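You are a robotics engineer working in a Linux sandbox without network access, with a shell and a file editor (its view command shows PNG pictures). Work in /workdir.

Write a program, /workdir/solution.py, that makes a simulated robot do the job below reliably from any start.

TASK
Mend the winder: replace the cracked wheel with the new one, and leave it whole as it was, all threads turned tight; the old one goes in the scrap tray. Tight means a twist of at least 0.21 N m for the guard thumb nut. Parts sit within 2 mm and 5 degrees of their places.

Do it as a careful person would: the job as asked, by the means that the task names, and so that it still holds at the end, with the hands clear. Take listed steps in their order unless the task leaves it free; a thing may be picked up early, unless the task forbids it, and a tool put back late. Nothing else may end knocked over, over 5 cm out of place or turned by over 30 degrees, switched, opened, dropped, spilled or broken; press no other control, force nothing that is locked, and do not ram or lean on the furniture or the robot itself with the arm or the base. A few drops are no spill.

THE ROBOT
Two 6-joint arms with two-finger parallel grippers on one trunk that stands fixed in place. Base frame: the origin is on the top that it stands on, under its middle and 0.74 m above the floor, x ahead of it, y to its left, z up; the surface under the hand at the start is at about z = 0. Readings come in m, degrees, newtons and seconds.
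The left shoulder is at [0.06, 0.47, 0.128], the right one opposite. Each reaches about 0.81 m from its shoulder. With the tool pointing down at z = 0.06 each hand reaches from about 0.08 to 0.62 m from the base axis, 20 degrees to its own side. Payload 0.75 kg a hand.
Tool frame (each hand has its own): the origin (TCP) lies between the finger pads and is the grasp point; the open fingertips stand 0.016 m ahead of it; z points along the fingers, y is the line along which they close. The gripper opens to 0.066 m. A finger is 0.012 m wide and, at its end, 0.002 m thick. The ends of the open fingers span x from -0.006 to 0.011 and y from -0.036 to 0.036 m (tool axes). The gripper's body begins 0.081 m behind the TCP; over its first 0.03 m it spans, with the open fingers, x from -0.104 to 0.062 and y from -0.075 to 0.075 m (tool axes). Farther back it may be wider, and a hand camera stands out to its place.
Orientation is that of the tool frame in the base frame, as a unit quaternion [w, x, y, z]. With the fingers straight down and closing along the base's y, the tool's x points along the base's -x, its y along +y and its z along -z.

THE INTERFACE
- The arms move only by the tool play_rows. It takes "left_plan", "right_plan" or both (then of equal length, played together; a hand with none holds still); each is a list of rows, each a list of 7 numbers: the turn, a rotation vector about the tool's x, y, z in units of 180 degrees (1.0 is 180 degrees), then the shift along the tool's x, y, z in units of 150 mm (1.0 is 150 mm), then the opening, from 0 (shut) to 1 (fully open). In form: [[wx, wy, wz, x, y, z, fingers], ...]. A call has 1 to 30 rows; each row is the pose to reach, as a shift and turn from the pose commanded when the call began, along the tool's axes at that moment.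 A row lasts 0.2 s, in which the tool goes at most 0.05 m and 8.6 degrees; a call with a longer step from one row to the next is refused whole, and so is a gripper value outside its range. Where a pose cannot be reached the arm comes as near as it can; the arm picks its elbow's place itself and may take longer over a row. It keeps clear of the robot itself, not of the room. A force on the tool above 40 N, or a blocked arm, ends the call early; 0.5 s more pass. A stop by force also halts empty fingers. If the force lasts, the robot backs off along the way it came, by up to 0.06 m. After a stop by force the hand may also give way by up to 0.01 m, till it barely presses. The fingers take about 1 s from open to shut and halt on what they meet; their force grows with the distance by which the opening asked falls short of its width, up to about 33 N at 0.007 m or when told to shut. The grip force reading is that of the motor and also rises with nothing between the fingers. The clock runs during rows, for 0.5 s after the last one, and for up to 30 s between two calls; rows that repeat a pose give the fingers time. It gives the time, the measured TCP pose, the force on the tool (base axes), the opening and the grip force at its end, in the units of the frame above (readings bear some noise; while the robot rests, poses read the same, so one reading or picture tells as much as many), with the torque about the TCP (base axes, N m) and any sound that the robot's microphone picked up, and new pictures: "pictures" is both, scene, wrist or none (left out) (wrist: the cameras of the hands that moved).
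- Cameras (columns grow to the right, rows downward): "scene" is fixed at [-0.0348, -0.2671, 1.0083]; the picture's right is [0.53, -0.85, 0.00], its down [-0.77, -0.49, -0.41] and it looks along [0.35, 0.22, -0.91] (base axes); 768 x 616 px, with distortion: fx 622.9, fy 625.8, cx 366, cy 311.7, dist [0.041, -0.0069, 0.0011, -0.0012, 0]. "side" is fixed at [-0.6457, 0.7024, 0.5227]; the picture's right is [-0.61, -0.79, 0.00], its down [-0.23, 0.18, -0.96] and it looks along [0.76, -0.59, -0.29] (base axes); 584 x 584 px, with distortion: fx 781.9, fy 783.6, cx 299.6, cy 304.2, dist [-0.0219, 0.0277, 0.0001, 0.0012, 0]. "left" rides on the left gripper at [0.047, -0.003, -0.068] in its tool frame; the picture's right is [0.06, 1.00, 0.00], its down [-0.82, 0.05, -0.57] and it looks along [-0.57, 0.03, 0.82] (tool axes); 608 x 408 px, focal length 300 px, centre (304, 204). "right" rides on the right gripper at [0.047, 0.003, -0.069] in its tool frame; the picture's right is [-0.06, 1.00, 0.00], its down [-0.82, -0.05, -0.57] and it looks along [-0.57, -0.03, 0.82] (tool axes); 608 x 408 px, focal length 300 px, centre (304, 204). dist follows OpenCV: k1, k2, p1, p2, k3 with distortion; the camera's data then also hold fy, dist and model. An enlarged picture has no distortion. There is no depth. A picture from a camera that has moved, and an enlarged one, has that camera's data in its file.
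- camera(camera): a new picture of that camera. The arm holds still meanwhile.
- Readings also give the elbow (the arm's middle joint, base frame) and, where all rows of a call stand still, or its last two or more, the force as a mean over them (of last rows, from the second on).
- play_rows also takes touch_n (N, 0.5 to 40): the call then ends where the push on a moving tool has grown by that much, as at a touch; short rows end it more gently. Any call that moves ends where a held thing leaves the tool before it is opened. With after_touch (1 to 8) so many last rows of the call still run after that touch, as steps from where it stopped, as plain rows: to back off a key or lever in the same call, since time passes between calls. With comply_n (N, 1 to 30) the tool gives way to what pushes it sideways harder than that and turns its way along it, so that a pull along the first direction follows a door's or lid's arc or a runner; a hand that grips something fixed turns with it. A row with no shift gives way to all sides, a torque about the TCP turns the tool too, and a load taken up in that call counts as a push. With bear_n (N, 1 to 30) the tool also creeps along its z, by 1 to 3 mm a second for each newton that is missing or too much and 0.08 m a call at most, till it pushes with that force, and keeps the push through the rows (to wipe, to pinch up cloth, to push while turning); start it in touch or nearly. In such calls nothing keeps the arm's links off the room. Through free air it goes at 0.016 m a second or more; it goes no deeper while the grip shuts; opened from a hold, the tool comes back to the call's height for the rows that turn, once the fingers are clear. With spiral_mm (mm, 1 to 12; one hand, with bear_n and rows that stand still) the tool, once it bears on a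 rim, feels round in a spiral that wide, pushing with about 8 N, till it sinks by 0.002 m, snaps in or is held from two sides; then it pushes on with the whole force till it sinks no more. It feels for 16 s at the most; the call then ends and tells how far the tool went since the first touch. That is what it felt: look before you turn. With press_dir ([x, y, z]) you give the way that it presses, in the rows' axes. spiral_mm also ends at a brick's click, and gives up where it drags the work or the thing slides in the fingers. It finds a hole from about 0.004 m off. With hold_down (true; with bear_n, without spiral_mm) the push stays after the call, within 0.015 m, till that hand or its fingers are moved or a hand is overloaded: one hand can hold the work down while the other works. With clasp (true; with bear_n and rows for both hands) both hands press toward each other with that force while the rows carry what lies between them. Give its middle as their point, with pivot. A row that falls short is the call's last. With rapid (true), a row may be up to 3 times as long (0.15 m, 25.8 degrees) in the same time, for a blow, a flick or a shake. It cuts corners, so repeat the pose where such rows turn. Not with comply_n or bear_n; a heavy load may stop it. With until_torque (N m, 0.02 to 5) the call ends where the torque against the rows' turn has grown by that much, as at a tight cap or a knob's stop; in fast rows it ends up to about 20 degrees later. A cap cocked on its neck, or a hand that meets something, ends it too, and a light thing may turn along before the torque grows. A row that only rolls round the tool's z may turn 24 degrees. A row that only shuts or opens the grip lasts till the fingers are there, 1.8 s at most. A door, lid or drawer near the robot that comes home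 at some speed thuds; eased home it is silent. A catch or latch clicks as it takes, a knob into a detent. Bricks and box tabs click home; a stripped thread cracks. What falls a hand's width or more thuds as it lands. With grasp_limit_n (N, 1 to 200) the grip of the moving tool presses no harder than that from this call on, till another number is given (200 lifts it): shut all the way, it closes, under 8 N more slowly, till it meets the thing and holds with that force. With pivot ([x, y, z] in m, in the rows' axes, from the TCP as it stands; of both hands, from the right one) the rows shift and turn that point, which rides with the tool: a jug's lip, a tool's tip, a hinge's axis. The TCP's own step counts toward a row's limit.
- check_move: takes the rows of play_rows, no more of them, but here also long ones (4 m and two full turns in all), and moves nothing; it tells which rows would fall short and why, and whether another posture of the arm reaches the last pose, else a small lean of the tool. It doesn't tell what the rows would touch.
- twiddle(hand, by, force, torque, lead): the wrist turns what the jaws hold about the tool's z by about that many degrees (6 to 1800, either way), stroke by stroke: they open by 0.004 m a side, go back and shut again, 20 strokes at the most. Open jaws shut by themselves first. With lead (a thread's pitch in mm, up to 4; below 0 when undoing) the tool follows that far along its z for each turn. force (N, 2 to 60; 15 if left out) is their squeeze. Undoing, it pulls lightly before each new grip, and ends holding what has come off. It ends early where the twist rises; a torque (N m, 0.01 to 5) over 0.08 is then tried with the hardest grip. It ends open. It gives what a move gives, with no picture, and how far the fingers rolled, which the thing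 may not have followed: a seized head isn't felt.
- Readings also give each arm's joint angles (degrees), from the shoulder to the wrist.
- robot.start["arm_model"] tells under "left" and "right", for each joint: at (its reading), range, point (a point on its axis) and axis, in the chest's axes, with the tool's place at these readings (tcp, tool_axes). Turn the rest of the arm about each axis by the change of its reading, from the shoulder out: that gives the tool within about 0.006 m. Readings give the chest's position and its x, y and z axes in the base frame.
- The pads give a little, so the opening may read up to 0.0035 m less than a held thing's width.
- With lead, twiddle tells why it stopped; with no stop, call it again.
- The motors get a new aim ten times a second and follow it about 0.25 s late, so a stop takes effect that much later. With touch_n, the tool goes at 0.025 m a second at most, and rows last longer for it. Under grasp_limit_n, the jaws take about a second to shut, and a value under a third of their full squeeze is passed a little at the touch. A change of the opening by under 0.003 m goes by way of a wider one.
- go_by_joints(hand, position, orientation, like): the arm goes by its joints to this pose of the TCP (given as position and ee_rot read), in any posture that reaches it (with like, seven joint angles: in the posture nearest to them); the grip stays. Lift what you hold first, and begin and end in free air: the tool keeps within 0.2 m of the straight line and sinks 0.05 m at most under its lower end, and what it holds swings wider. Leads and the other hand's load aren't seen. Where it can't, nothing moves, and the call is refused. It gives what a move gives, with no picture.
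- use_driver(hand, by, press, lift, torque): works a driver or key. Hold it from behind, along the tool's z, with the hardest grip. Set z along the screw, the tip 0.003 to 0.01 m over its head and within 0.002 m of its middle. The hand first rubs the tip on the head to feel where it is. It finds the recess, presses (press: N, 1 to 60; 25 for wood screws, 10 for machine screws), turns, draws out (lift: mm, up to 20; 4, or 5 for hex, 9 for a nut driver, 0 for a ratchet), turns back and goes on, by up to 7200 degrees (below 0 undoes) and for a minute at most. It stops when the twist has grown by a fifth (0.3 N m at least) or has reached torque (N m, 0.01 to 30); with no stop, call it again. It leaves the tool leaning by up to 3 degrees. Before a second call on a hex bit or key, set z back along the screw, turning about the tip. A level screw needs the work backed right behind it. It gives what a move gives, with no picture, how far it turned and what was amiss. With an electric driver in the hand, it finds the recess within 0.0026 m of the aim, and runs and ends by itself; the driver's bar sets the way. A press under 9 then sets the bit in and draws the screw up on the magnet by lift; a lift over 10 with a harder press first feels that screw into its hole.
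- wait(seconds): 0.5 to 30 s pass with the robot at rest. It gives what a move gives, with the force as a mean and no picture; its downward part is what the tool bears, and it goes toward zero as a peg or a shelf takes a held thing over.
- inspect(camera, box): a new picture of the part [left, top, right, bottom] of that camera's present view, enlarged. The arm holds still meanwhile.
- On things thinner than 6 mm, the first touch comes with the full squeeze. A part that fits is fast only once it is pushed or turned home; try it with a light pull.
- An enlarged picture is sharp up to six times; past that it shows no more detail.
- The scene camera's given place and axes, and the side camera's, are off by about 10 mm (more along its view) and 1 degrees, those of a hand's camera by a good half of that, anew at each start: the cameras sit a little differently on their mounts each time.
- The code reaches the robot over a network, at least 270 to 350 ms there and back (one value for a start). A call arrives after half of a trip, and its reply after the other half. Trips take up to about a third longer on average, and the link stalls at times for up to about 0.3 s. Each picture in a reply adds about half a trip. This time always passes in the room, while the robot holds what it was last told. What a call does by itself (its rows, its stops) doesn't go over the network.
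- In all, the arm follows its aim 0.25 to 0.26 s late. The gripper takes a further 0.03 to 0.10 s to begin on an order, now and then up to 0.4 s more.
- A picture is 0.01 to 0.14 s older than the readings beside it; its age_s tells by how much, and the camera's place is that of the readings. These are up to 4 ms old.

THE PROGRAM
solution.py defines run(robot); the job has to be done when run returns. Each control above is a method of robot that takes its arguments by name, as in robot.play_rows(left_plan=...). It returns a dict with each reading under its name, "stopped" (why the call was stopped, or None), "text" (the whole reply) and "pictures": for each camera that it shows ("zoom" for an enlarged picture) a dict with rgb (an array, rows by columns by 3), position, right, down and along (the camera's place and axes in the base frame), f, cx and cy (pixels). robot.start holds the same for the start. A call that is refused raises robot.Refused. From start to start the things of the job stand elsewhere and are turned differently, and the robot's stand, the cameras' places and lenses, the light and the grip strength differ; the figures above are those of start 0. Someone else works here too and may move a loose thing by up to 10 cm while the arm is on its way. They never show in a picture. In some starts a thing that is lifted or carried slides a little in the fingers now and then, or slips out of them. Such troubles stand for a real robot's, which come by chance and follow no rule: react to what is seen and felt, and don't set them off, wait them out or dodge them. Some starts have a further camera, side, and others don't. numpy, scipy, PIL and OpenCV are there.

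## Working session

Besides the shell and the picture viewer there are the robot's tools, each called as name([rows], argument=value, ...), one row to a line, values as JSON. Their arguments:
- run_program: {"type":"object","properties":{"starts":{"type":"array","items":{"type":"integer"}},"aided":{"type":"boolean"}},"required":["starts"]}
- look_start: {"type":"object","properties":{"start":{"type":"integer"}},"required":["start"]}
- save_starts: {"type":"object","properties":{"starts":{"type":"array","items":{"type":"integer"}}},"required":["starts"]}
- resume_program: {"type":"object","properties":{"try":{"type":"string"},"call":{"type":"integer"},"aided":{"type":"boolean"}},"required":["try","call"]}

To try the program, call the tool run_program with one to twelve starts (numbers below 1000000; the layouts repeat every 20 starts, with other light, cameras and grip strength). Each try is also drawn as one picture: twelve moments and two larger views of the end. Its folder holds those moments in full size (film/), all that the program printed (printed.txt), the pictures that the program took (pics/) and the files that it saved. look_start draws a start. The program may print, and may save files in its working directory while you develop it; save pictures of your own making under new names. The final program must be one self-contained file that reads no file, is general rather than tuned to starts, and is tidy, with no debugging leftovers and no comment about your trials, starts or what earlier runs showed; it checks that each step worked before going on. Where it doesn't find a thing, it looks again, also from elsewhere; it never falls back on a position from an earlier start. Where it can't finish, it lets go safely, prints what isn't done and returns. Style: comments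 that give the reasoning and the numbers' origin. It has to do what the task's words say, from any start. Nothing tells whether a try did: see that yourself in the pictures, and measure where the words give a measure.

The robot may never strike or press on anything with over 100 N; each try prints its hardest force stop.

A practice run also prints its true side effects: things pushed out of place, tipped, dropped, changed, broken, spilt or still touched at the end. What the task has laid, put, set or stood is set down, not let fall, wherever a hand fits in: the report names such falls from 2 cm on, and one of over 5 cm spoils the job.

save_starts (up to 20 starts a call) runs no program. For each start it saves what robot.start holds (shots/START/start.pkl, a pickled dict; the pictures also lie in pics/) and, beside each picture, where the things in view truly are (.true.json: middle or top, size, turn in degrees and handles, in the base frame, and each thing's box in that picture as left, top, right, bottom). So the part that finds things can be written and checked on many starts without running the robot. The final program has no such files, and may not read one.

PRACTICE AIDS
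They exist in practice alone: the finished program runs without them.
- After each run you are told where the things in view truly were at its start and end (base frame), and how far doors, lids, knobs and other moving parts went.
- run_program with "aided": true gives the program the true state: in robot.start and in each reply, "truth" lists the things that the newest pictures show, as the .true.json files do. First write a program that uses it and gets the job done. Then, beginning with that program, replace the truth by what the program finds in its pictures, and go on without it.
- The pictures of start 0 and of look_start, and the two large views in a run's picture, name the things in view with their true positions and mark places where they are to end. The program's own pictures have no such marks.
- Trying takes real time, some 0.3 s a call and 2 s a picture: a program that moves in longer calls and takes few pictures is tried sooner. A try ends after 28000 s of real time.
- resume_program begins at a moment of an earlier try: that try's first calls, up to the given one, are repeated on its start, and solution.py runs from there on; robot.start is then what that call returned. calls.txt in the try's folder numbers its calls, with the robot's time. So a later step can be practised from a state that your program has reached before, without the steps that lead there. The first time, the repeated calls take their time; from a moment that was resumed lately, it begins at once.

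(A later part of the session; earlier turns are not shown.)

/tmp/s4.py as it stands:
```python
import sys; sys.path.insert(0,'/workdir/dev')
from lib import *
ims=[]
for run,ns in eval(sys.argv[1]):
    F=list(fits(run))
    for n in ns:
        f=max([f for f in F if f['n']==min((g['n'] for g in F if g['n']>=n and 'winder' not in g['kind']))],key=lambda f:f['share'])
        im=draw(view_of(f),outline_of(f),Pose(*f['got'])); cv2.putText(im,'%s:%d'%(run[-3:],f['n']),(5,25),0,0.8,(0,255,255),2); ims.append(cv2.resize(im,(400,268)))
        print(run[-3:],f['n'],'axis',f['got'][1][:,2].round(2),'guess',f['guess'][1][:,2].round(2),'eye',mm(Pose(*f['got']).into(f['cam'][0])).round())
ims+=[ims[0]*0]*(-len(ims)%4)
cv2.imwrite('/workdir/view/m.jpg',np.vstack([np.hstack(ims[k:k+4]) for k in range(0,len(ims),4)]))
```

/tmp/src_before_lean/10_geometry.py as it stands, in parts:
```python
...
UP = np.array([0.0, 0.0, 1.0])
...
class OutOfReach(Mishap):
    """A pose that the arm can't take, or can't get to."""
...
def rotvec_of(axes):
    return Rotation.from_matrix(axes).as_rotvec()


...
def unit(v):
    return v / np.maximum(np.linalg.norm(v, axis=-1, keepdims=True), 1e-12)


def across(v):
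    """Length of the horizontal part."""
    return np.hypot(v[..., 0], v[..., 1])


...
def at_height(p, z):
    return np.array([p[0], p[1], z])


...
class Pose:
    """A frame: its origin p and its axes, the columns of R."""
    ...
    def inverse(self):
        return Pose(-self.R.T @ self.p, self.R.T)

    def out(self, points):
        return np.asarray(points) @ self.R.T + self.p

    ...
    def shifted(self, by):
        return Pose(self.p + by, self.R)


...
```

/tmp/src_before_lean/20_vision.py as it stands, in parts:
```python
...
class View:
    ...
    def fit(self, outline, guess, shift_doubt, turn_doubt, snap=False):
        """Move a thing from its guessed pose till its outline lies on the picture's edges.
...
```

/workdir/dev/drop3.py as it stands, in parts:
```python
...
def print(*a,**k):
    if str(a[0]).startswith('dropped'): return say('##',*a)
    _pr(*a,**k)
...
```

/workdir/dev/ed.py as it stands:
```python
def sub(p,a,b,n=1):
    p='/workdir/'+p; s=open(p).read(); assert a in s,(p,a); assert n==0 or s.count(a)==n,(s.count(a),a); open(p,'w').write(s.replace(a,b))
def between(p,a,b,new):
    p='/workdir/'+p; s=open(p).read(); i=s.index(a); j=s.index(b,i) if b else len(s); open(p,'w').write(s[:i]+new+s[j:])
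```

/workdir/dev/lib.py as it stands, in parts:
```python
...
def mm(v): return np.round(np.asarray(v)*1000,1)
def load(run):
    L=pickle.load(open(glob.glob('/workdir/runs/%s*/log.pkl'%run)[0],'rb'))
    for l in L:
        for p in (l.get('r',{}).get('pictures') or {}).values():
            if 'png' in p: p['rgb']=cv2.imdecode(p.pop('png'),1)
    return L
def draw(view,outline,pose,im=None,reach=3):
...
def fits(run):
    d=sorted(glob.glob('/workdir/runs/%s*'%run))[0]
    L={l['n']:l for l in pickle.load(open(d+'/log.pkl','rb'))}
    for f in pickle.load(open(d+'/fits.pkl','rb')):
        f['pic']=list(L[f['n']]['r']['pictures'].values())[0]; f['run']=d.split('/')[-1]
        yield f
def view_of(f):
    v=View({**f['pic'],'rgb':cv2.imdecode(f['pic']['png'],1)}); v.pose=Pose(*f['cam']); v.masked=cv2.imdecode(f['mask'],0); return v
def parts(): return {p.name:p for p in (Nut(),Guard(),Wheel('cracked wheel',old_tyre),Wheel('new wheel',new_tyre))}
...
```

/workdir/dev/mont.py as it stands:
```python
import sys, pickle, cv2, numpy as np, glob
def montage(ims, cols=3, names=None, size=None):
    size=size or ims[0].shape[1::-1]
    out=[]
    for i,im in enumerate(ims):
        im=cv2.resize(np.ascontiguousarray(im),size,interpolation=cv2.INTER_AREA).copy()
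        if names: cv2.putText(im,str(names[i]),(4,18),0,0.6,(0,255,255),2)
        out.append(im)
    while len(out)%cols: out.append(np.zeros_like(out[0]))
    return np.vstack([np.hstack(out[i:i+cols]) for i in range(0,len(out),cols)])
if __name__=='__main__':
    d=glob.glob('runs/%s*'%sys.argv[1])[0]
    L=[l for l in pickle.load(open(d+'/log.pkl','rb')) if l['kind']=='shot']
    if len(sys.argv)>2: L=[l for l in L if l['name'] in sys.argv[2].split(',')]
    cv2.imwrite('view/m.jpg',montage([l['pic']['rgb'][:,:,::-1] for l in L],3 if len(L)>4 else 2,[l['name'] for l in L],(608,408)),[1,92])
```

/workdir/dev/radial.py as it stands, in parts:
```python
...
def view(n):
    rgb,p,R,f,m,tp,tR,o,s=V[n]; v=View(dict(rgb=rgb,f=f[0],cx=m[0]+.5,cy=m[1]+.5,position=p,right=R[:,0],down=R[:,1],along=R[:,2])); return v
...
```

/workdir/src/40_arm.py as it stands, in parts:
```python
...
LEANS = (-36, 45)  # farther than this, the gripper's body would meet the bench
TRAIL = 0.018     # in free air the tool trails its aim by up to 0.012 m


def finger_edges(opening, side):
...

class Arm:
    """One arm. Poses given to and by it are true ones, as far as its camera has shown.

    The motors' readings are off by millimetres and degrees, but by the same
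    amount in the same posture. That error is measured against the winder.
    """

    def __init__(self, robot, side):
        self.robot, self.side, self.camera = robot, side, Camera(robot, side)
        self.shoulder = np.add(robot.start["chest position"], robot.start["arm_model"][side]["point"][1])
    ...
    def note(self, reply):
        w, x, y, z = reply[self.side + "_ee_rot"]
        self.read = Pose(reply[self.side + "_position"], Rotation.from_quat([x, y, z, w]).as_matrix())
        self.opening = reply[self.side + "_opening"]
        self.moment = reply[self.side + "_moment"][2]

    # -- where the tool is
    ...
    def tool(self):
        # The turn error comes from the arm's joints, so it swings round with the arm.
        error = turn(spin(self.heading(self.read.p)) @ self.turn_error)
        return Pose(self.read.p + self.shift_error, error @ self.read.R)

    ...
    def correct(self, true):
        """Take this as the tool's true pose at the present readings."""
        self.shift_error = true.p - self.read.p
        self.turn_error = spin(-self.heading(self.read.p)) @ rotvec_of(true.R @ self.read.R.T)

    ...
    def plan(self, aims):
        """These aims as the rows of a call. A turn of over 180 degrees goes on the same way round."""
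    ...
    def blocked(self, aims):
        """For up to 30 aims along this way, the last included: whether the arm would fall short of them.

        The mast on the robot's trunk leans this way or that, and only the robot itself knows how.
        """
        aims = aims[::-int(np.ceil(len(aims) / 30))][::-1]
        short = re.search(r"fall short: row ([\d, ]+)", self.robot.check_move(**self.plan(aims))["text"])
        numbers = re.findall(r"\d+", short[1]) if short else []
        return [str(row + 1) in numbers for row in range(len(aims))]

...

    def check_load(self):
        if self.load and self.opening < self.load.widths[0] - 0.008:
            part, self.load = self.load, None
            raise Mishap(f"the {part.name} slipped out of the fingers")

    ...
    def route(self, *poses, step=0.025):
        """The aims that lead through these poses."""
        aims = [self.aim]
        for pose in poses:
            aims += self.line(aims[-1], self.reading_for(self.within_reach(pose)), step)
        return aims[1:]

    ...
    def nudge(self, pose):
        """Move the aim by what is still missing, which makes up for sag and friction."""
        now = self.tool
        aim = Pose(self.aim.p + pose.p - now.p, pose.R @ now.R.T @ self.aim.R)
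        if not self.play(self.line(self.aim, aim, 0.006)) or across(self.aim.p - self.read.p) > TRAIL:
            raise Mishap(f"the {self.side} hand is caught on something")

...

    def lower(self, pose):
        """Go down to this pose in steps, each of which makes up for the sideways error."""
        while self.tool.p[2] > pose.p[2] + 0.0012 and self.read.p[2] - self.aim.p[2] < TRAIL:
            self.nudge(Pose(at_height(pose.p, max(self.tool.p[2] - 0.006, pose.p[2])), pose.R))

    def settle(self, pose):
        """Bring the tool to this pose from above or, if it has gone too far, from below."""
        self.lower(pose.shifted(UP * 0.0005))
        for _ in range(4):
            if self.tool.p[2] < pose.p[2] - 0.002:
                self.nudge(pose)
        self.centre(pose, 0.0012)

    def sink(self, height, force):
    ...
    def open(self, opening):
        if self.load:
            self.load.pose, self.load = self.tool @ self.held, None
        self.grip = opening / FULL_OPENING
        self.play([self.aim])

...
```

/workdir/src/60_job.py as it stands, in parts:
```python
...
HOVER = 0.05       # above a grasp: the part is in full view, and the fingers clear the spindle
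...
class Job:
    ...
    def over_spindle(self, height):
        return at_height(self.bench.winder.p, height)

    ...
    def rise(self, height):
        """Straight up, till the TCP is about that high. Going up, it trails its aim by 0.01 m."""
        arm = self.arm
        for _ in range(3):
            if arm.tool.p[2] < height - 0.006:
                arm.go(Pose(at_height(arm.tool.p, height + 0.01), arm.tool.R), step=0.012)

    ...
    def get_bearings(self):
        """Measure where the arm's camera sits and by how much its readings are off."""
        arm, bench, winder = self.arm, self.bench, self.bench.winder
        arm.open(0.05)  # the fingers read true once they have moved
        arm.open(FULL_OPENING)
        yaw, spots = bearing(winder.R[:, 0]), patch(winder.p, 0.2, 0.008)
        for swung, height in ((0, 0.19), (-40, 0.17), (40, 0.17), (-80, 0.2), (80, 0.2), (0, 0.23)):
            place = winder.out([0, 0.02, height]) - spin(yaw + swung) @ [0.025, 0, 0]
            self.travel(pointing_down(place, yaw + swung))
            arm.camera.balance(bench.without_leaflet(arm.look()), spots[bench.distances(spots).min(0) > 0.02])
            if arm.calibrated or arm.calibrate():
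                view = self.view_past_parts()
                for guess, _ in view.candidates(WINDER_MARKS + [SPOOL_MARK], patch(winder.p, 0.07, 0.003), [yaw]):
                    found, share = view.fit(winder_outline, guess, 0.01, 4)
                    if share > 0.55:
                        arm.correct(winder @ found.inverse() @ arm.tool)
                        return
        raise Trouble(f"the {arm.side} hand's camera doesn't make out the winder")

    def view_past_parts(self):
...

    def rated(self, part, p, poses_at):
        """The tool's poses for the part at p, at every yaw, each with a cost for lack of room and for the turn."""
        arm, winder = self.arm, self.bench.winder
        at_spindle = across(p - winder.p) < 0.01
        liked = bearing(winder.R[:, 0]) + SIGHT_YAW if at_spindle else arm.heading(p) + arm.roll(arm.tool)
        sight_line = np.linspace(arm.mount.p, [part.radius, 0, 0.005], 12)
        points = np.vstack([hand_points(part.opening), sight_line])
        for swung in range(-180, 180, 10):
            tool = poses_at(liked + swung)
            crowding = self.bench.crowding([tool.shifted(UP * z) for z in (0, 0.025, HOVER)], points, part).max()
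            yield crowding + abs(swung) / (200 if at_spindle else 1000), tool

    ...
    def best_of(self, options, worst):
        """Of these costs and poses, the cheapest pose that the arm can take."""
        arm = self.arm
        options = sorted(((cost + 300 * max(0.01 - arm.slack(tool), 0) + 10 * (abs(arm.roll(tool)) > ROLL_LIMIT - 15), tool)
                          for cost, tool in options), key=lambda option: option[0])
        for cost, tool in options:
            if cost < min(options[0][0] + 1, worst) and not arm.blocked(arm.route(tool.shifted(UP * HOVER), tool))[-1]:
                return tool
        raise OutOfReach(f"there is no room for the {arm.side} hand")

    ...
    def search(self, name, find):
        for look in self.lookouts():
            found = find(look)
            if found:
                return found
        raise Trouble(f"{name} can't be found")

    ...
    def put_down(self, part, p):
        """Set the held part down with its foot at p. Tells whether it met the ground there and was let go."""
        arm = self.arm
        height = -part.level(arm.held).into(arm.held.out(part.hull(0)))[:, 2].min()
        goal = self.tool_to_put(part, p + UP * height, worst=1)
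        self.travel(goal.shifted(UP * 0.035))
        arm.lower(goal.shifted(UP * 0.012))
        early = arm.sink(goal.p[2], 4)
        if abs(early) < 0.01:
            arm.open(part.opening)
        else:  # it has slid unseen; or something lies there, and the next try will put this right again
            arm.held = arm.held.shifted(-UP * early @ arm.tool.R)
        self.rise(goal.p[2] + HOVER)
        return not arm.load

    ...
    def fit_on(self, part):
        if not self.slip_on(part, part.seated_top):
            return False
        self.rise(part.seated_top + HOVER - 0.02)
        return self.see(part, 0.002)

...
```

```bash
cd /workdir && python3 dev/tr.py 033:229 258 310 m | grep -v "nudge" | cut -c1-120 | head -24; echo; python3 dev/tr.py 033:229 0 45 m | grep -v nudge | cut -c1-100 | head -20;  grep -n "winder_outline" runs/033_start229/trace.txt | head -6 | cut -c1-150
```

```text
258 r travel>go p -9 -227 62 lag -3 -4 3 F 1 1 2 o37.7 
264 r sink>shift p -12 -230 10 lag -4 -4 -5 F 1 2 2 o37.7 stopped in row 7 (right hand):
265 r rise>go p -10 -230 73 lag -4 -5 0 F -1 0 -5 o37.7 
268 r travel>go p -35 -229 118 lag -2 0 8 F 1 0 -4 o37.7 
269 tray_o 0.87 
270 wheel 0.93 [-36 -229 114] t1 ERR [10 8 -13] tt 1 held [1 0 4]
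273 r travel>go p -10 -228 60 lag -3 0 7 F 1 1 1 o37.7 
279 r sink>shift p -11 -230 10 lag -3 -4 -2 F 1 2 1 o37.7 stopped in row 7 (right hand):
280 r rise>go p -9 -231 73 lag -4 -6 0 F 1 0 -4 o37.7 
283 r travel>go p -36 -231 119 lag -2 1 9 F 1 2 -4 o37.7 
284 tray_o 0.87 
285 wheel 0.93 [-38 -231 114] t1 ERR [10 9 -12] tt 1 held [1 0 4]
288 r travel>go p -9 -228 60 lag -2 0 6 F 0 0 2 o37.7 
294 r sink>shift p -11 -230 10 lag -4 -4 -4 F 1 2 2 o37.7 stopped in row 7 (right hand):
295 r rise>go p -10 -229 74 lag -5 -6 0 F 1 0 -4 o37.7 
298 r travel>go p -34 -229 117 lag -1 0 8 F 1 0 -4 o37.7 
299 tray_o 0.87 
300 wheel 0.93 [-36 -229 113] t1 ERR [9 8 -13] tt 1 held [1 0 4]
303 r travel>go p -9 -228 61 lag -3 -1 8 F 0 0 2 o37.7 
309 r sink>shift p -11 -231 10 lag -6 -5 -4 F 0 0 3 o37.7 stopped in row 8 (right hand):
310 r rise>go p -8 -229 73 lag -6 -6 0 F 0 0 -4 o37.7 

1 l survey>go p 271 450 311 lag 0 0 0 F 4 0 3 o66.2 
2 r survey>go p 270 -452 309 lag 0 0 0 F 4 1 3 o65.9 
4 leafle 1.00 
4 winder 0.71 
4 tray_o 1.00 
7 wheel 0.88 [75 242 11] t2 ERR [0 -2 -3] tt 0
## done: see what stands where
8 l get_bearings>open p 54 400 309 lag -1 0 -1 F 2 -1 0 o50.0 
9 l get_bearings>open p 54 401 309 lag 1 0 1 F 1 0 -1 o65.8 
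11 l travel>go p -24 23 188 lag 1 0 1 F -2 6 -2 o65.8 
13 <lambd 0.93 
16 l travel>go p -19 35 163 lag 0 -3 2 F 2 -8 1 o65.8 
18 winder 0.82 
19 l pick>open p -46 4 162 lag 0 1 7 F 2 -6 2 o65.8 
22 l travel>go p 0 4 141 lag 0 0 6 F -2 6 -1 o65.8 
23 winder 0.88 
24 nut 0.86 [0 0 87] t2 ERR [0 0 0] tt 0
25 l grip_nut>open p -1 2 141 lag 0 -4 1 F -2 3 -1 o42.9 
26 l grip_nut>twist p -1 2 141 lag 0 -1 1 F -1 3 0 o42.9 
27 nut 0.86 [1 0 87] t2 ERR [1 0 0] tt 0
6:   4    fit search>take_stock>find_winder winder_outline share 0.71 moved [ 0.1 -0.5 -0. ] [-0.1  0.  -0. ] 
21:  18    fit pick>take_over>get_bearings winder_outline share 0.82 moved [ 1.7 -3.3 -0.2] [-0.7  2.1  2. ] 
24:  23    fit pick>see>sight winder_outline share 0.88 moved [ 0.3 -0.2  0.7] [0.  0.1 0. ] 
113: 117    fit pick>see>sight winder_outline share 0.94 moved [ 0.7 -0.3  0.3] [-0.3 -0.2  0. ] 
122: 127    fit grasp>see>sight winder_outline share 0.95 moved [ 0.6  0.1 -0. ] [0.1 0.3 0.3] 
128: 133    fit grasp>see>sight winder_outline share 0.96 moved [ 0.  -0.1 -0.3] [ 0.  -0.1  0.2] 
```

```bash
cd /workdir && python3 dev/tr.py 033:229 100 194 m | grep -v "nudge" | cut -c1-100 | grep -v "^[0-9]* l " | head -40; cat > /tmp/s5.py <<'EOF'
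import sys; sys.path.insert(0,'/workdir/dev')
from lib import *
E=[]
for d in sorted(glob.glob('/workdir/runs/02[5-9]*')+glob.glob('/workdir/runs/03*')):
    try: FF=pickle.load(open(d+'/fits.pkl','rb'))
    except Exception: continue
    e=[f['got'][0]-f['W'][0]-f['truth'][0] for f in FF if f['kind'] in parts() and f['truth'] and f['share']>0.8 and not f['where'].endswith('measure_load') and np.linalg.norm(f['cam'][0]-f['got'][0])<0.16 and f['got'][0][2]<0.04 and f['truth'][1]<5]
    e=np.array([x for x in e if np.linalg.norm(x)<0.04])
    if len(e): E.append((e[:,2].min(),e[:,2].max(),across(e).max(),d[-12:]))
print(len(E)); X=np.array([e[:3] for e in E]); print(mm(np.percentile(X,[0,5,25,50,75,95,100],axis=0)).T)
print([e[3] for e in E if e[0]<-0.007 or e[1]>0.007])
EOF
python3 /tmp/s5.py
```

```text
112 nut 0.98 [-102 60 14] t0 ERR [-1 1 -1] tt 0
## done: unscrew the thumb nut
117 winder 0.94 
118 guard 1.00 [0 0 72] t0 ERR [0 0 0] tt 0
127 winder 0.95 
128 guard 0.97 [0 0 72] t0 ERR [0 0 0] tt 0
133 winder 0.96 
134 guard 0.89 [0 0 72] t0 ERR [0 0 0] tt 0
144 guard 0.96 [0 3 129] t1 ERR [0 0 0] tt 2 held [1 0 -3]
156 guard 0.92 [-111 152 24] t1 ERR [-2 0 -2] tt 0
## done: take off the guard
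159 r get_bearings>open p 52 -501 308 lag 0 2 1 F 0 -1 0 o50.1 
160 r get_bearings>open p 52 -501 308 lag 2 2 2 F -1 0 -1 o66.1 
162 r travel>go p 23 -89 218 lag 2 2 2 F -3 -7 -3 o66.1 
163 r travel>go p -24 21 192 lag 0 1 -2 F 2 5 3 o66.1 
165 <lambd 0.93 
166 winder 0.71 
167 r pick>open p -41 0 181 lag -1 -1 -2 F 1 5 3 o66.1 
170 r travel>go p 1 2 126 lag -1 -1 -2 F 0 1 2 o66.1 
171 winder 0.56 
172 wheel 0.80 [9 8 52] t0 ERR [9 8 -12] tt 0
174 r travel>go p 74 -397 273 lag -1 -2 -5 F 4 3 1 o66.1 
175 r travel>go p 55 -499 305 lag -1 -2 2 F 1 0 -2 o66.1 
181 winder 0.94 
182 wheel 0.82 [0 0 65] t1 ERR [0 0 0] tt 0
187 winder 0.89 
188 wheel 0.88 [0 0 64] t1 ERR [0 0 0] tt 0
73
[[-13.5  -2.9  -2.   -1.6  -1.4  -0.9   0. ]
 [ -1.9  -1.2  -0.    0.8   1.5   3.2   5.1]
 [  0.5   1.2   2.    2.7   3.6   6.3  13.6]]
['033_start229']
```

```bash
cd /workdir && cat > /tmp/s6.py <<'EOF'
import sys; sys.path.insert(0,'/workdir/dev')
from lib import *
ims=[]
F=[f for f in fits('033_start229') if f['n'] in (166,171) and 'winder' in f['kind']]
for f in F:
    v=view_of(f); got=Pose(*f['got']); print(f['n'],f['share'],f['sd'],mm(got.p-f['guess'][0]))
    ims.append(draw(v,winder_outline,got))
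    for dz in (-0.012,0.012):
        g=got.shifted(unit(got.p-v.pose.p)*dz); p,s=v.fit(winder_outline,g,0.01,4); print('   ',dz,'%.2f'%s,mm(p.p-got.p))
cv2.imwrite('/workdir/view/m.jpg',np.hstack(ims[:2]))
EOF
python3 /tmp/s6.py
```

```text
166 0.7129629629629629 0.01 [-3.3  7.4 10.8]
    -0.012 0.73 [-0.4 -0.1  0.6]
    0.012 0.72 [  8.1   7.1 -11.9]
171 0.5607476635514018 0.002 [2.2 0.2 1. ]
    -0.012 0.89 [  7.    7.4 -11.8]
    0.012 0.88 [  7.    7.4 -11.8]
```

View /workdir/view/m.jpg

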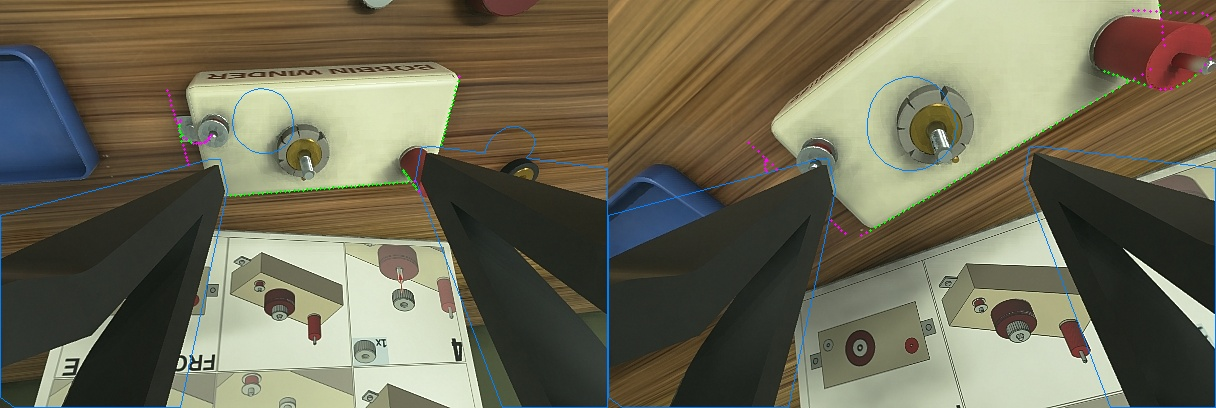

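```bash
cd /workdir && python3 dev/tr.py 033:222 95 300 | cut -c1-110 | head -36; echo; grep -c . runs/033_start227/trace.txt; grep "^##" runs/033_start227/trace.txt | head -12;  grep -E "set_aside|put_down>open|slip_on>open" runs/033_start227/trace.txt | grep open | cut -c1-70
```

```text
106 T  thumb nut 0.60 at [-117 -24 16] t90 y100 ERR [ 0 -2 1] true 90 99.0
114 T  thumb nut 0.63 at [-118 -22 16] t90 y98 ERR [-1 -0 1] true 90 99.0
126 T  thumb nut 0.47 at [-119 -24 16] t90 y100 ERR [-2 -2 1] true 90 99.0
129 l lower>nudge p -118 -24 30 lag -1 3 -8 F 0 2 2 o46.0 left hand out of reach, approached
130 l lower>nudge p -118 -24 30 lag -1 3 -13 F 1 2 2 o46.0 left hand out of reach, approached
131 T  thumb nut 0.46 at [-118 -23 16] t90 y100 ERR [-1 -1 1] true 90 99.0
138 T  thumb nut 0.62 at [-117 -22 13] t90 y100 ERR [ 0 0 -2] true 90 99.0
145 T  thumb nut 0.54 at [-115 -22 13] t90 y98 ERR [ 2 0 -2] true 90 99.0
146 T  thumb nut 0.57 at [-115 -22 13] t90 y100 ERR [ 2 0 -2] true 90 99.0
154 T  thumb nut 0.53 at [-114 -22 14] t90 y98 ERR [ 3 0 -1] true 90 99.0
161 T  thumb nut 0.55 at [-114 -22 14] t90 y98 ERR [ 3 -0 -1] true 90 99.0
162 T  thumb nut 0.55 at [-115 -22 17] t90 y100 ERR [ 2 -0 2] true 90 99.0
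170 T  thumb nut 0.60 at [-118 -22 17] t90 y100 ERR [-0 -0 2] true 90 99.0
177 T  thumb nut 0.56 at [-117 -23 17] t90 y96 ERR [-0 -1 2] true 90 99.0
178 T  thumb nut 0.56 at [-116 -23 13] t90 y98 ERR [ 2 -1 -2] true 90 99.0
186 T  thumb nut 0.55 at [-114 -22 14] t90 y96 ERR [ 3 -0 -1] true 90 99.0
193 T  thumb nut 0.59 at [-118 -23 16] t90 y96 ERR [-1 -1 2] true 90 99.0
197 T  thumb nut 0.57 at [-114 -22 10] t90 y98 ERR [ 3 0 -6] true 90 99.0
203 T  thumb nut 0.56 at [-114 -22 14] t90 y98 ERR [ 3 0 -1] true 90 99.0
210 T  thumb nut 0.55 at [-114 -22 14] t90 y98 ERR [ 3 -0 -1] true 90 99.0
211 T  thumb nut 0.54 at [-114 -22 14] t90 y100 ERR [ 3 -0 -1] true 90 99.0
217 T  thumb nut 0.59 at [-118 -22 17] t90 y100 ERR [-1 -0 2] true 90 99.0
225 T  thumb nut 0.59 at [-115 -23 13] t90 y100 ERR [ 2 -1 -2] true 90 99.0
229 T  thumb nut 0.53 at [-115 -21 14] t90 y98 ERR [ 2 1 -2] true 90 99.0
241 T  thumb nut 0.51 at [-118 -22 18] t90 y96 ERR [-2 0 3] true 90 99.0
247 T  thumb nut 0.50 at [-118 -21 22] t90 y100 ERR [-1 1 7] true 90 99.0
250 T  thumb nut 0.47 at [-118 -21 22] t90 y100 ERR [-2 1 7] true 90 99.0
257 T  thumb nut 0.50 at [-117 -22 22] t96 y100 ERR [-0 0 7] true 90 99.0
265 T  thumb nut 0.47 at [-117 -22 18] t90 y100 ERR [ 0 -0 3] true 90 99.0
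266 T  thumb nut 0.49 at [-117 -22 18] t90 y100 ERR [ 0 -0 3] true 90 99.0
273 T  thumb nut 0.49 at [-117 -22 18] t90 y100 ERR [ 0 -0 3] true 90 99.0
283 T  thumb nut 0.46 at [-117 -22 18] t90 y104 ERR [-0 -0 3] true 90 99.0
284 T  thumb nut 0.47 at [-117 -22 18] t90 y102 ERR [-0 -0 3] true 90 99.0
## stopped, as the thumb nut can't be grasped. Not done: unscrew the t

805
## done: see what stands where
## done: unscrew the thumb nut
## done: take off the guard
## done: put the cracked wheel in the tray
## done: fit the new wheel
## done: fit the guard
## the nut bears 0.40 N m
## done: screw the nut on tight
## done: look it all over
 106 l   172 put_down_nearby>put_down>open 1 p -97.7 81.6 22.1 lag -3 
 143 l   220 put_down_nearby>put_down>open 1 p -89.5 149.3 22.5 lag -2
 193 r   288 scrap>put_down>open 1 p -23.9 -239.5 22.2 lag -4 1 0 F 0.
 237 l   348 fit_on>slip_on>open 1 p 0.4 2.0 70.4 lag -2 0 0 F -0.8 2.
 282 l   400 fit_on>slip_on>open 1 p 0.6 2.1 69.2 lag -2 -1 0 F 0.0 2.
 322 l   450 put_down_nearby>put_down>open 1 p -85.5 149.8 24.2 lag -5
 368 l   507 fit_on>slip_on>open 1 p 0.4 2.0 68.5 lag -4 -1 0 F 0.3 1.
 436 l   588 put_down_nearby>put_down>open 1 p -87.8 149.5 24.9 lag -4
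 507 l   693 fit_on>slip_on>open 1 p -0.4 -0.3 71.2 lag -3 -1 0 F -0.2
 551 l   747 screw_on>slip_on>open 1 p 0.0 0.8 98.4 lag -3 0 0 F -0.2 
```

```bash
cd /workdir && python3 dev/tr.py 033:227 282 324 | cut -c1-90 | head -12; python3 dev/tr.py 033:227 368 400 | cut -c1-90 | head -6; python3 /tmp/s4.py "(('033_start227',(285,371,400,510)),)" >/dev/null; python3 dev/tr.py 033:222 131 166 m | cut -c1-90 | grep -v "centre\|open" | head -30
```

```text
285 guard 0.96 [2 5 95] t15 ERR [1 4 0] tt 14
291 guard 0.98 [3 8 94] t28 ERR [2 6 -1] tt 28
303 guard 0.98 [3 7 94] t27 ERR [2 5 -1] tt 28
308 guard 0.90 [3 7 94] t28 ERR [2 5 -1] tt 28
309 l shut_on>open p 3 8 90 lag -4 -1 -7 F 1 1 4 o55.5 
324 guard 0.92 [-88 149 29] t0 ERR [-6 -5 3] tt 0
371 guard 0.96 [2 6 95] t16 ERR [1 4 0] tt 16
377 guard 1.00 [2 8 94] t13 ERR [1 5 -1] tt 31
391 guard 0.94 [3 10 93] t31 ERR [2 7 -2] tt 31
397 guard 0.93 [1 18 84] t42 ERR [1 9 -4] tt 43
131 T  thumb nut 0.46 at [-118 -23 16] t90 y100 ERR [-1 -1 1] true 90 99.0
133 l rise>go p -117 -25 82 lag -1 4 -19 F -1 -2 -4 o54.2 
137 l travel>go p -116 -24 93 lag -2 0 -6 F 0 3 0 o66.1 
138 T  thumb nut 0.62 at [-117 -22 13] t90 y100 ERR [ 0 0 -2] true 90 99.0
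142 l lower>nudge p -118 -22 82 lag -4 3 -14 F 2 -6 0 o45.8 
143 l lower>nudge p -118 -22 76 lag -3 3 -13 F 0 -4 0 o45.8 
144 l lower>nudge p -117 -22 74 lag -2 3 -14 F 0 1 1 o45.8 
145 T  thumb nut 0.54 at [-115 -22 13] t90 y98 ERR [ 2 0 -2] true 90 99.0
146 T  thumb nut 0.57 at [-115 -22 13] t90 y100 ERR [ 2 0 -2] true 90 99.0
153 l travel>go p -115 -23 83 lag 0 1 -16 F 0 3 -2 o66.0 
154 T  thumb nut 0.53 at [-114 -22 14] t90 y98 ERR [ 3 0 -1] true 90 99.0
159 l lower>nudge p -114 -22 81 lag -1 4 -10 F 1 -4 1 o46.1 
160 l lower>nudge p -113 -23 78 lag -1 4 -16 F 0 1 2 o46.1 
161 T  thumb nut 0.55 at [-114 -22 14] t90 y98 ERR [ 3 -0 -1] true 90 99.0
162 T  thumb nut 0.55 at [-115 -22 17] t90 y100 ERR [ 2 -0 2] true 90 99.0
```

```bash
cd /workdir && python3 dev/tr.py 033:227 266 283 m | cut -c1-95; python3 - <<'EOF'
import pickle
L=pickle.load(open('/workdir/runs/033_start222/log.pkl','rb'))
for l in L:
    if l['n'] in (129,130): print([x for x in l['r']['text'].split('\n') if 'reach' in x], l['kw'])
EOF
```

```text
266 winder 0.76 
267 guard 0.98 [2 3 136] t1 ERR [0 0 0] tt 1 held [1 0 -4]
269 l centre>nudge p 0 1 133 lag -2 -3 0 F -2 6 -1 o56.6 
270 l lower>nudge p 2 -4 131 lag 0 -4 0 F 0 -1 2 o56.6 
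271 l lower>nudge p 2 -1 126 lag -2 0 -4 F 0 -1 2 o56.6 
272 l lower>nudge p 0 0 120 lag -3 0 -5 F 0 -1 2 o56.6 
273 l lower>nudge p 0 0 113 lag -3 0 -5 F 0 0 2 o56.6 
274 l lower>nudge p 0 -1 108 lag -3 0 -4 F 2 -2 3 o56.6 
275 l lower>nudge p 0 -1 103 lag -2 0 -5 F 1 0 1 o56.6 
276 winder 0.79 
277 guard 0.94 [0 -1 106] t1 ERR [0 -1 0] tt 1 held [1 0 -3]
279 l centre>nudge p 1 0 100 lag -2 0 -4 F 1 -4 1 o56.6 
280 l lower>nudge p 0 0 97 lag -2 0 -1 F 1 -4 2 o56.6 
281 l sink>shift p 0 1 69 lag -2 0 -1 F 0 1 -2 o56.6 stopped in row 10 (left hand):
282 l slip_on>open p 1 2 69 lag -2 -1 0 F 0 2 -2 o65.9 
283 l rise>go p 2 5 104 lag -2 -3 0 F 0 -1 -4 o65.9 
["left hand out of reach, approached as far as the arm can: row 2 (row 2: the arm would meet the robot's body; short by 0.005 m and 1.0 degrees)"] {'left_plan': [[9.955915929135674e-05, -0.0013690419337941452, -0.0008485183510152491, 7.247055665686916e-05, -0.0011602305526522048, 0.019980187541403287, 0.6969696969696969], [0.00019541473606933857, -0.002738327942528433, -0.0016970693332254202, 0.00014494111331369205, -0.0023204611053044095, 0.039960375082806594, 0.6969696969696969]]}
["left hand out of reach, approached as far as the arm can: row 2 (row 2: the arm would meet the robot's body; short by 0.006 m and 1.0 degrees)"] {'left_plan': [[-0.0001404943749596296, -0.0011601730084368675, -0.0008411437989734711, 0.0012390426599497018, -0.0009961942066101053, 0.01998364206125862, 0.6969696969696969], [-0.00028410589693510897, -0.0023199728791023096, -0.0016822757507083872, 0.0024780853198993575, -0.0019923884132202105, 0.03996728412251724, 0.6969696969696969]]}
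```

```bash
cd /workdir && cp -r src /tmp/src_033 && cat > dev/sights.py <<'EOF'
from lib import *
from multiprocessing import Pool
def one(d):
    F=list(fits(d)); out=[]; seen=set(); L=pickle.load(open('/workdir/runs/%s/log.pkl'%d,'rb'))
    fz=[l['r'][k[:-5]+'_force'][2] for l in L if l.get('where','').endswith('lower>nudge') for k in l['kw'] if k.endswith('_plan')]
    for i,f in enumerate(F):
        if f['kind']!='winder_outline' or not f['where'].endswith('sight') or f['n'] in seen: continue
        seen.add(f['n'])
        if f['share']>0.85: out.append(None); continue
        v=view_of(f); g=Pose(*f['guess']); deep=unit(g.p-v.pose.p)*0.012
        R=[v.fit(winder_outline,s,0.002*k,k) for s,k in ((g,1),(g,3),(g.shifted(deep),4),(g.shifted(-deep),4))]
        k=int(np.argmax([s-0.1*(j>0) for j,(p,s) in enumerate(R)]))
        nx=[h for h in F[i:i+6] if h['truth'] and h['n']==f['n']+1]
        out.append((d,f['n'],k,[round(s,2) for p,s in R],mm(R[k][0].out([0,0,0.08])-R[0][0].out([0,0,0.08])),nx and not nx[0]['where'].endswith('measure_load') and mm(nx[0]['got'][0]-nx[0]['W'][0]-nx[0]['truth'][0]).tolist()))
    return out,np.percentile(fz,[50,99,100])
if __name__=='__main__':
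    D=[d.split('/')[-1] for d in sorted(glob.glob('/workdir/runs/028*')+glob.glob('/workdir/runs/033*'))]
    with Pool(2) as p: R=p.map(one,D,1)
    A=[x for o,_ in R for x in o]; print(len(A),'weak',sum(bool(x) for x in A))
    for x in A:
        if x and (x[2] or max(x[3])<0.6): print(*x)
    print('Fz max',[round(z[2]) for _,z in R])
EOF
time python3 dev/sights.py 2>&1 | tail -30 | cut -c1-150
```

```text
364 weak 119
028_start181 172 0 [np.float64(0.56), np.float64(0.56), np.float64(0.54), np.float64(0.58)] [0. 0. 0.] [0.1, 0.2, 0.1]
028_start181 230 0 [np.float64(0.57), np.float64(0.58), np.float64(0.56), np.float64(0.17)] [0. 0. 0.] False
028_start181 235 0 [np.float64(0.56), np.float64(0.57), np.float64(0.57), np.float64(0.58)] [0. 0. 0.] False
028_start181 247 0 [np.float64(0.56), np.float64(0.56), np.float64(0.37), np.float64(0.56)] [0. 0. 0.] [0.2, 0.0, -0.6]
028_start182 19 1 [np.float64(0.49), np.float64(0.87), np.float64(0.87), np.float64(0.87)] [ 4.2  3.8 -6.5] [0.6, 0.5, -0.2]
028_start182 156 3 [np.float64(0.55), np.float64(0.88), np.float64(0.88), np.float64(0.89)] [ 2.1  1.  -3.5] [0.0, 0.2, -0.2]
033_start229 171 1 [np.float64(0.56), np.float64(0.89), np.float64(0.89), np.float64(0.89)] [  9.1   6.9 -11.8] [3.5, 5.6, 1.4]
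033_start230 161 1 [np.float64(0.42), np.float64(0.92), np.float64(0.91), np.float64(0.87)] [ 1.9 12.1 -2.5] [0.2, 0.4, -0.2]
Fz max [4, 4, 3, 4, 4, 4, 4, 33, 4, 3, 4, 3, 4, 4, 3, 3, 4, 4, 3, 4, 4, 4, 3, 4]
real	0m10.414s
user	0m18.812s
sys	0m0.740s
```

```bash
cd /workdir && cat > /tmp/e8.py <<'EOF'
import sys; sys.path.insert(0,'/workdir/dev')
from ed import *
T='src/30_things.py'; J='src/60_job.py'; B='src/50_bench.py'; A='src/40_arm.py'
sub(A,'''class Arm:
''','''def rows_short(reply):
    """The numbers of the rows that, in the robot's words, fall short."""
    found = re.search(r"(?:fall short|as far as the arm can): row ([\\d, ]+)", reply["text"])
    return [int(number) for number in re.findall(r"\\d+", found[1])] if found else []


class Arm:
''')
sub(A,'''        self.moment = reply[self.side + "_moment"][2]
''','''        self.force, self.moment = reply[self.side + "_force"][2], reply[self.side + "_moment"][2]
''')
between(A,'''        short = re.search(r"fall short''','''    def check_load''','''        short = rows_short(self.robot.check_move(**self.plan(aims)))
        return [row + 1 in short for row in range(len(aims))]

    def play(self, aims, **options):
        """Send the motors through these aims, one a row. Tells whether all rows ran."""
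        for first in range(0, len(aims), 30):
            batch, lead = aims[first:first + 30], self.aim.p - self.read.p
            reply = self.robot.play_rows(**self.plan(batch), **options)
            self.note(reply)
            short = len(batch) in rows_short(reply)
            if short:  # the aim has gone only as far as the arm can
                self.aim = self.read.shifted(np.clip(lead, -0.006, 0.006))
            elif not reply["stopped"]:
                self.aim = batch[-1]
            elif "line" in reply["stopped"]:  # after a touch, the aim is level with the tool
                way = unit(batch[-1].p - self.aim.p)
                self.aim = self.aim.shifted(way * ((self.read.p - self.aim.p) @ way))
            else:
                self.aim = self.read
            self.check_load()
            missing = self.read.inverse() @ batch[-1]  # sag and friction account for 0.02 m and 8 degrees
            if short and (np.linalg.norm(missing.p) > 0.025 or np.linalg.norm(rotvec_of(missing.R)) > np.radians(12)):
                raise OutOfReach(f"the {self.side} arm fell short")
            if reply["stopped"]:
                return False
        return True

''')
between(A,'''    def lower(self, pose):''','''    def settle''','''    def lower(self, pose):
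        """Go down to this pose in steps, each of which makes up for the sideways error, or till the hand is borne."""
        for _ in range(int((self.tool.p[2] - pose.p[2]) / 0.005) + 8):
            if self.tool.p[2] > pose.p[2] + 0.0012 and self.force < BORNE:
                self.nudge(Pose(at_height(pose.p, max(self.tool.p[2] - 0.006, pose.p[2])), pose.R))

    def draw_up(self, pose):
        """Go up in such steps: a finger that strays against a light part would take it along."""
        for _ in range(10):
            if self.tool.p[2] < pose.p[2]:
                self.nudge(Pose(at_height(pose.p, self.tool.p[2] + 0.005), pose.R))

''')
sub(A,'''TRAIL = 0.018     # in free air the tool trails its aim by up to 0.012 m
''','''TRAIL = 0.018     # in free air the tool trails its aim by up to 0.012 m
BORNE = 15        # N; going down through free air, friction reads as up to 5 N
''')
between(J,'''        view = self.view_past_parts()
        for doubt in (1, 3):''','''    def rated''','''        view = self.view_past_parts()
        # A lug can pass for the body's end; a freer fit gets past that, but is less exact where little shows.
        firm, free = (view.fit(winder_outline, winder, 0.002 * doubt, doubt) for doubt in (1, 3))
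        found, share = free if free[1] > firm[1] + 0.1 or firm[1] <= 0.55 else firm
        if share > 0.55:
            arm.correct(winder @ found.inverse() @ arm.tool)

''')
sub(J,'''arm.route(tool.shifted(UP * HOVER), tool))[-1]:''','''arm.route(tool.shifted(UP * HOVER), low))[-1]:''')
sub(J,'''        for cost, tool in options:
            if cost <''','''        for cost, tool in options:
            low = tool.shifted(-UP * 0.008)  # the aim leads the tool
            if cost <''')
sub(J,'''        if abs(early) < 0.01:
''','''        if early < 0.01:
''')
sub(J,'''        self.rise(part.seated_top + HOVER - 0.02)
''','''        self.arm.draw_up(Pose(self.over_spindle(part.seated_top + 0.016), self.arm.tool.R))  # the fingertips' length
        self.rise(part.seated_top + HOVER - 0.02)
''')
EOF
python3 /tmp/e8.py && dev/build.sh dev && grep -h "as far as the arm can" runs/031*/trace.txt runs/032*/trace.txt | sed 's/.*as far as/as far as/' | cut -c1-130 | sort | uniq | head -5; awk 'length>120{print FILENAME": "FNR": "length}' src/*.py
```

```text
as far as the arm can: row 1 (row 1: the arm can't take that pose from this posture; short by 0.0 m and 3.0 degrees) stops so far:
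as far as the arm can: row 1 (row 1: the arm can't take that pose from this posture; short by 0.006 m and 0.0 degrees)
as far as the arm can: row 3 (row 3: the arm can't take that pose from this posture; short by 0.004 m and 0.0 degrees)
as far as the arm can: row 4 (row 4: the arm can't take that pose from this posture; short by 0.009 m and 0.0 degrees)
src/30_things.py: 232: 121
src/30_things.py: 250: 125
src/60_job.py: 162: 124
```

```bash
cd /workdir && grep -h "as far as the arm can" runs/02[5-9]*/trace.txt runs/03*/trace.txt | awk '{n=$5; sub(/.*arm can: /,""); print "rows",n,"|",$0}' | cut -c1-110 | sort | uniq -c | sort -rn | head -12
```

```text
      2 rows 2 | row 2 (row 2: the arm would meet the robot's body; short by 0.006 m and 1.0 degrees)
      2 rows 1 | row 1 (row 1: the arm would meet the robot's body; short by 0.004 m and 0.0 degrees) stops so far: 1,
      2 rows 1 | row 1 (row 1: the arm would meet the robot's body; short by 0.003 m and 0.0 degrees) stops so far: 1,
      2 rows 1 | row 1 (row 1: the arm can't take that pose from this posture; short by 0.0 m and 4.0 degrees)
      2 rows 1 | row 1 (row 1: the arm can't take that pose from this posture; short by 0.0 m and 3.0 degrees) stops s
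      2 rows 1 | row 1 (row 1: the arm can't take that pose from this posture; short by 0.0 m and 3.0 degrees)
      1 rows 9 | row 1 (row 1: the arm would meet the robot's body; short by 0.004 m and 0.0 degrees)
      1 rows 8 | row 1 (row 1: the arm would meet the robot's body; short by 0.004 m and 0.0 degrees)
      1 rows 7 | row 4 (row 4: the arm can't take that pose from this posture; short by 0.009 m and 0.0 degrees)
      1 rows 6 | row 3 (row 3: the arm can't take that pose from this posture; short by 0.004 m and 0.0 degrees)
      1 rows 5 | row 1 (row 1: the arm can't take that pose from this posture; short by 0.006 m and 0.0 degrees)
      1 rows 30 | row 11 (row 11: joint 5 at its end (1 is at the shoulder); short by 0.014 m and 6.0 degrees)
```

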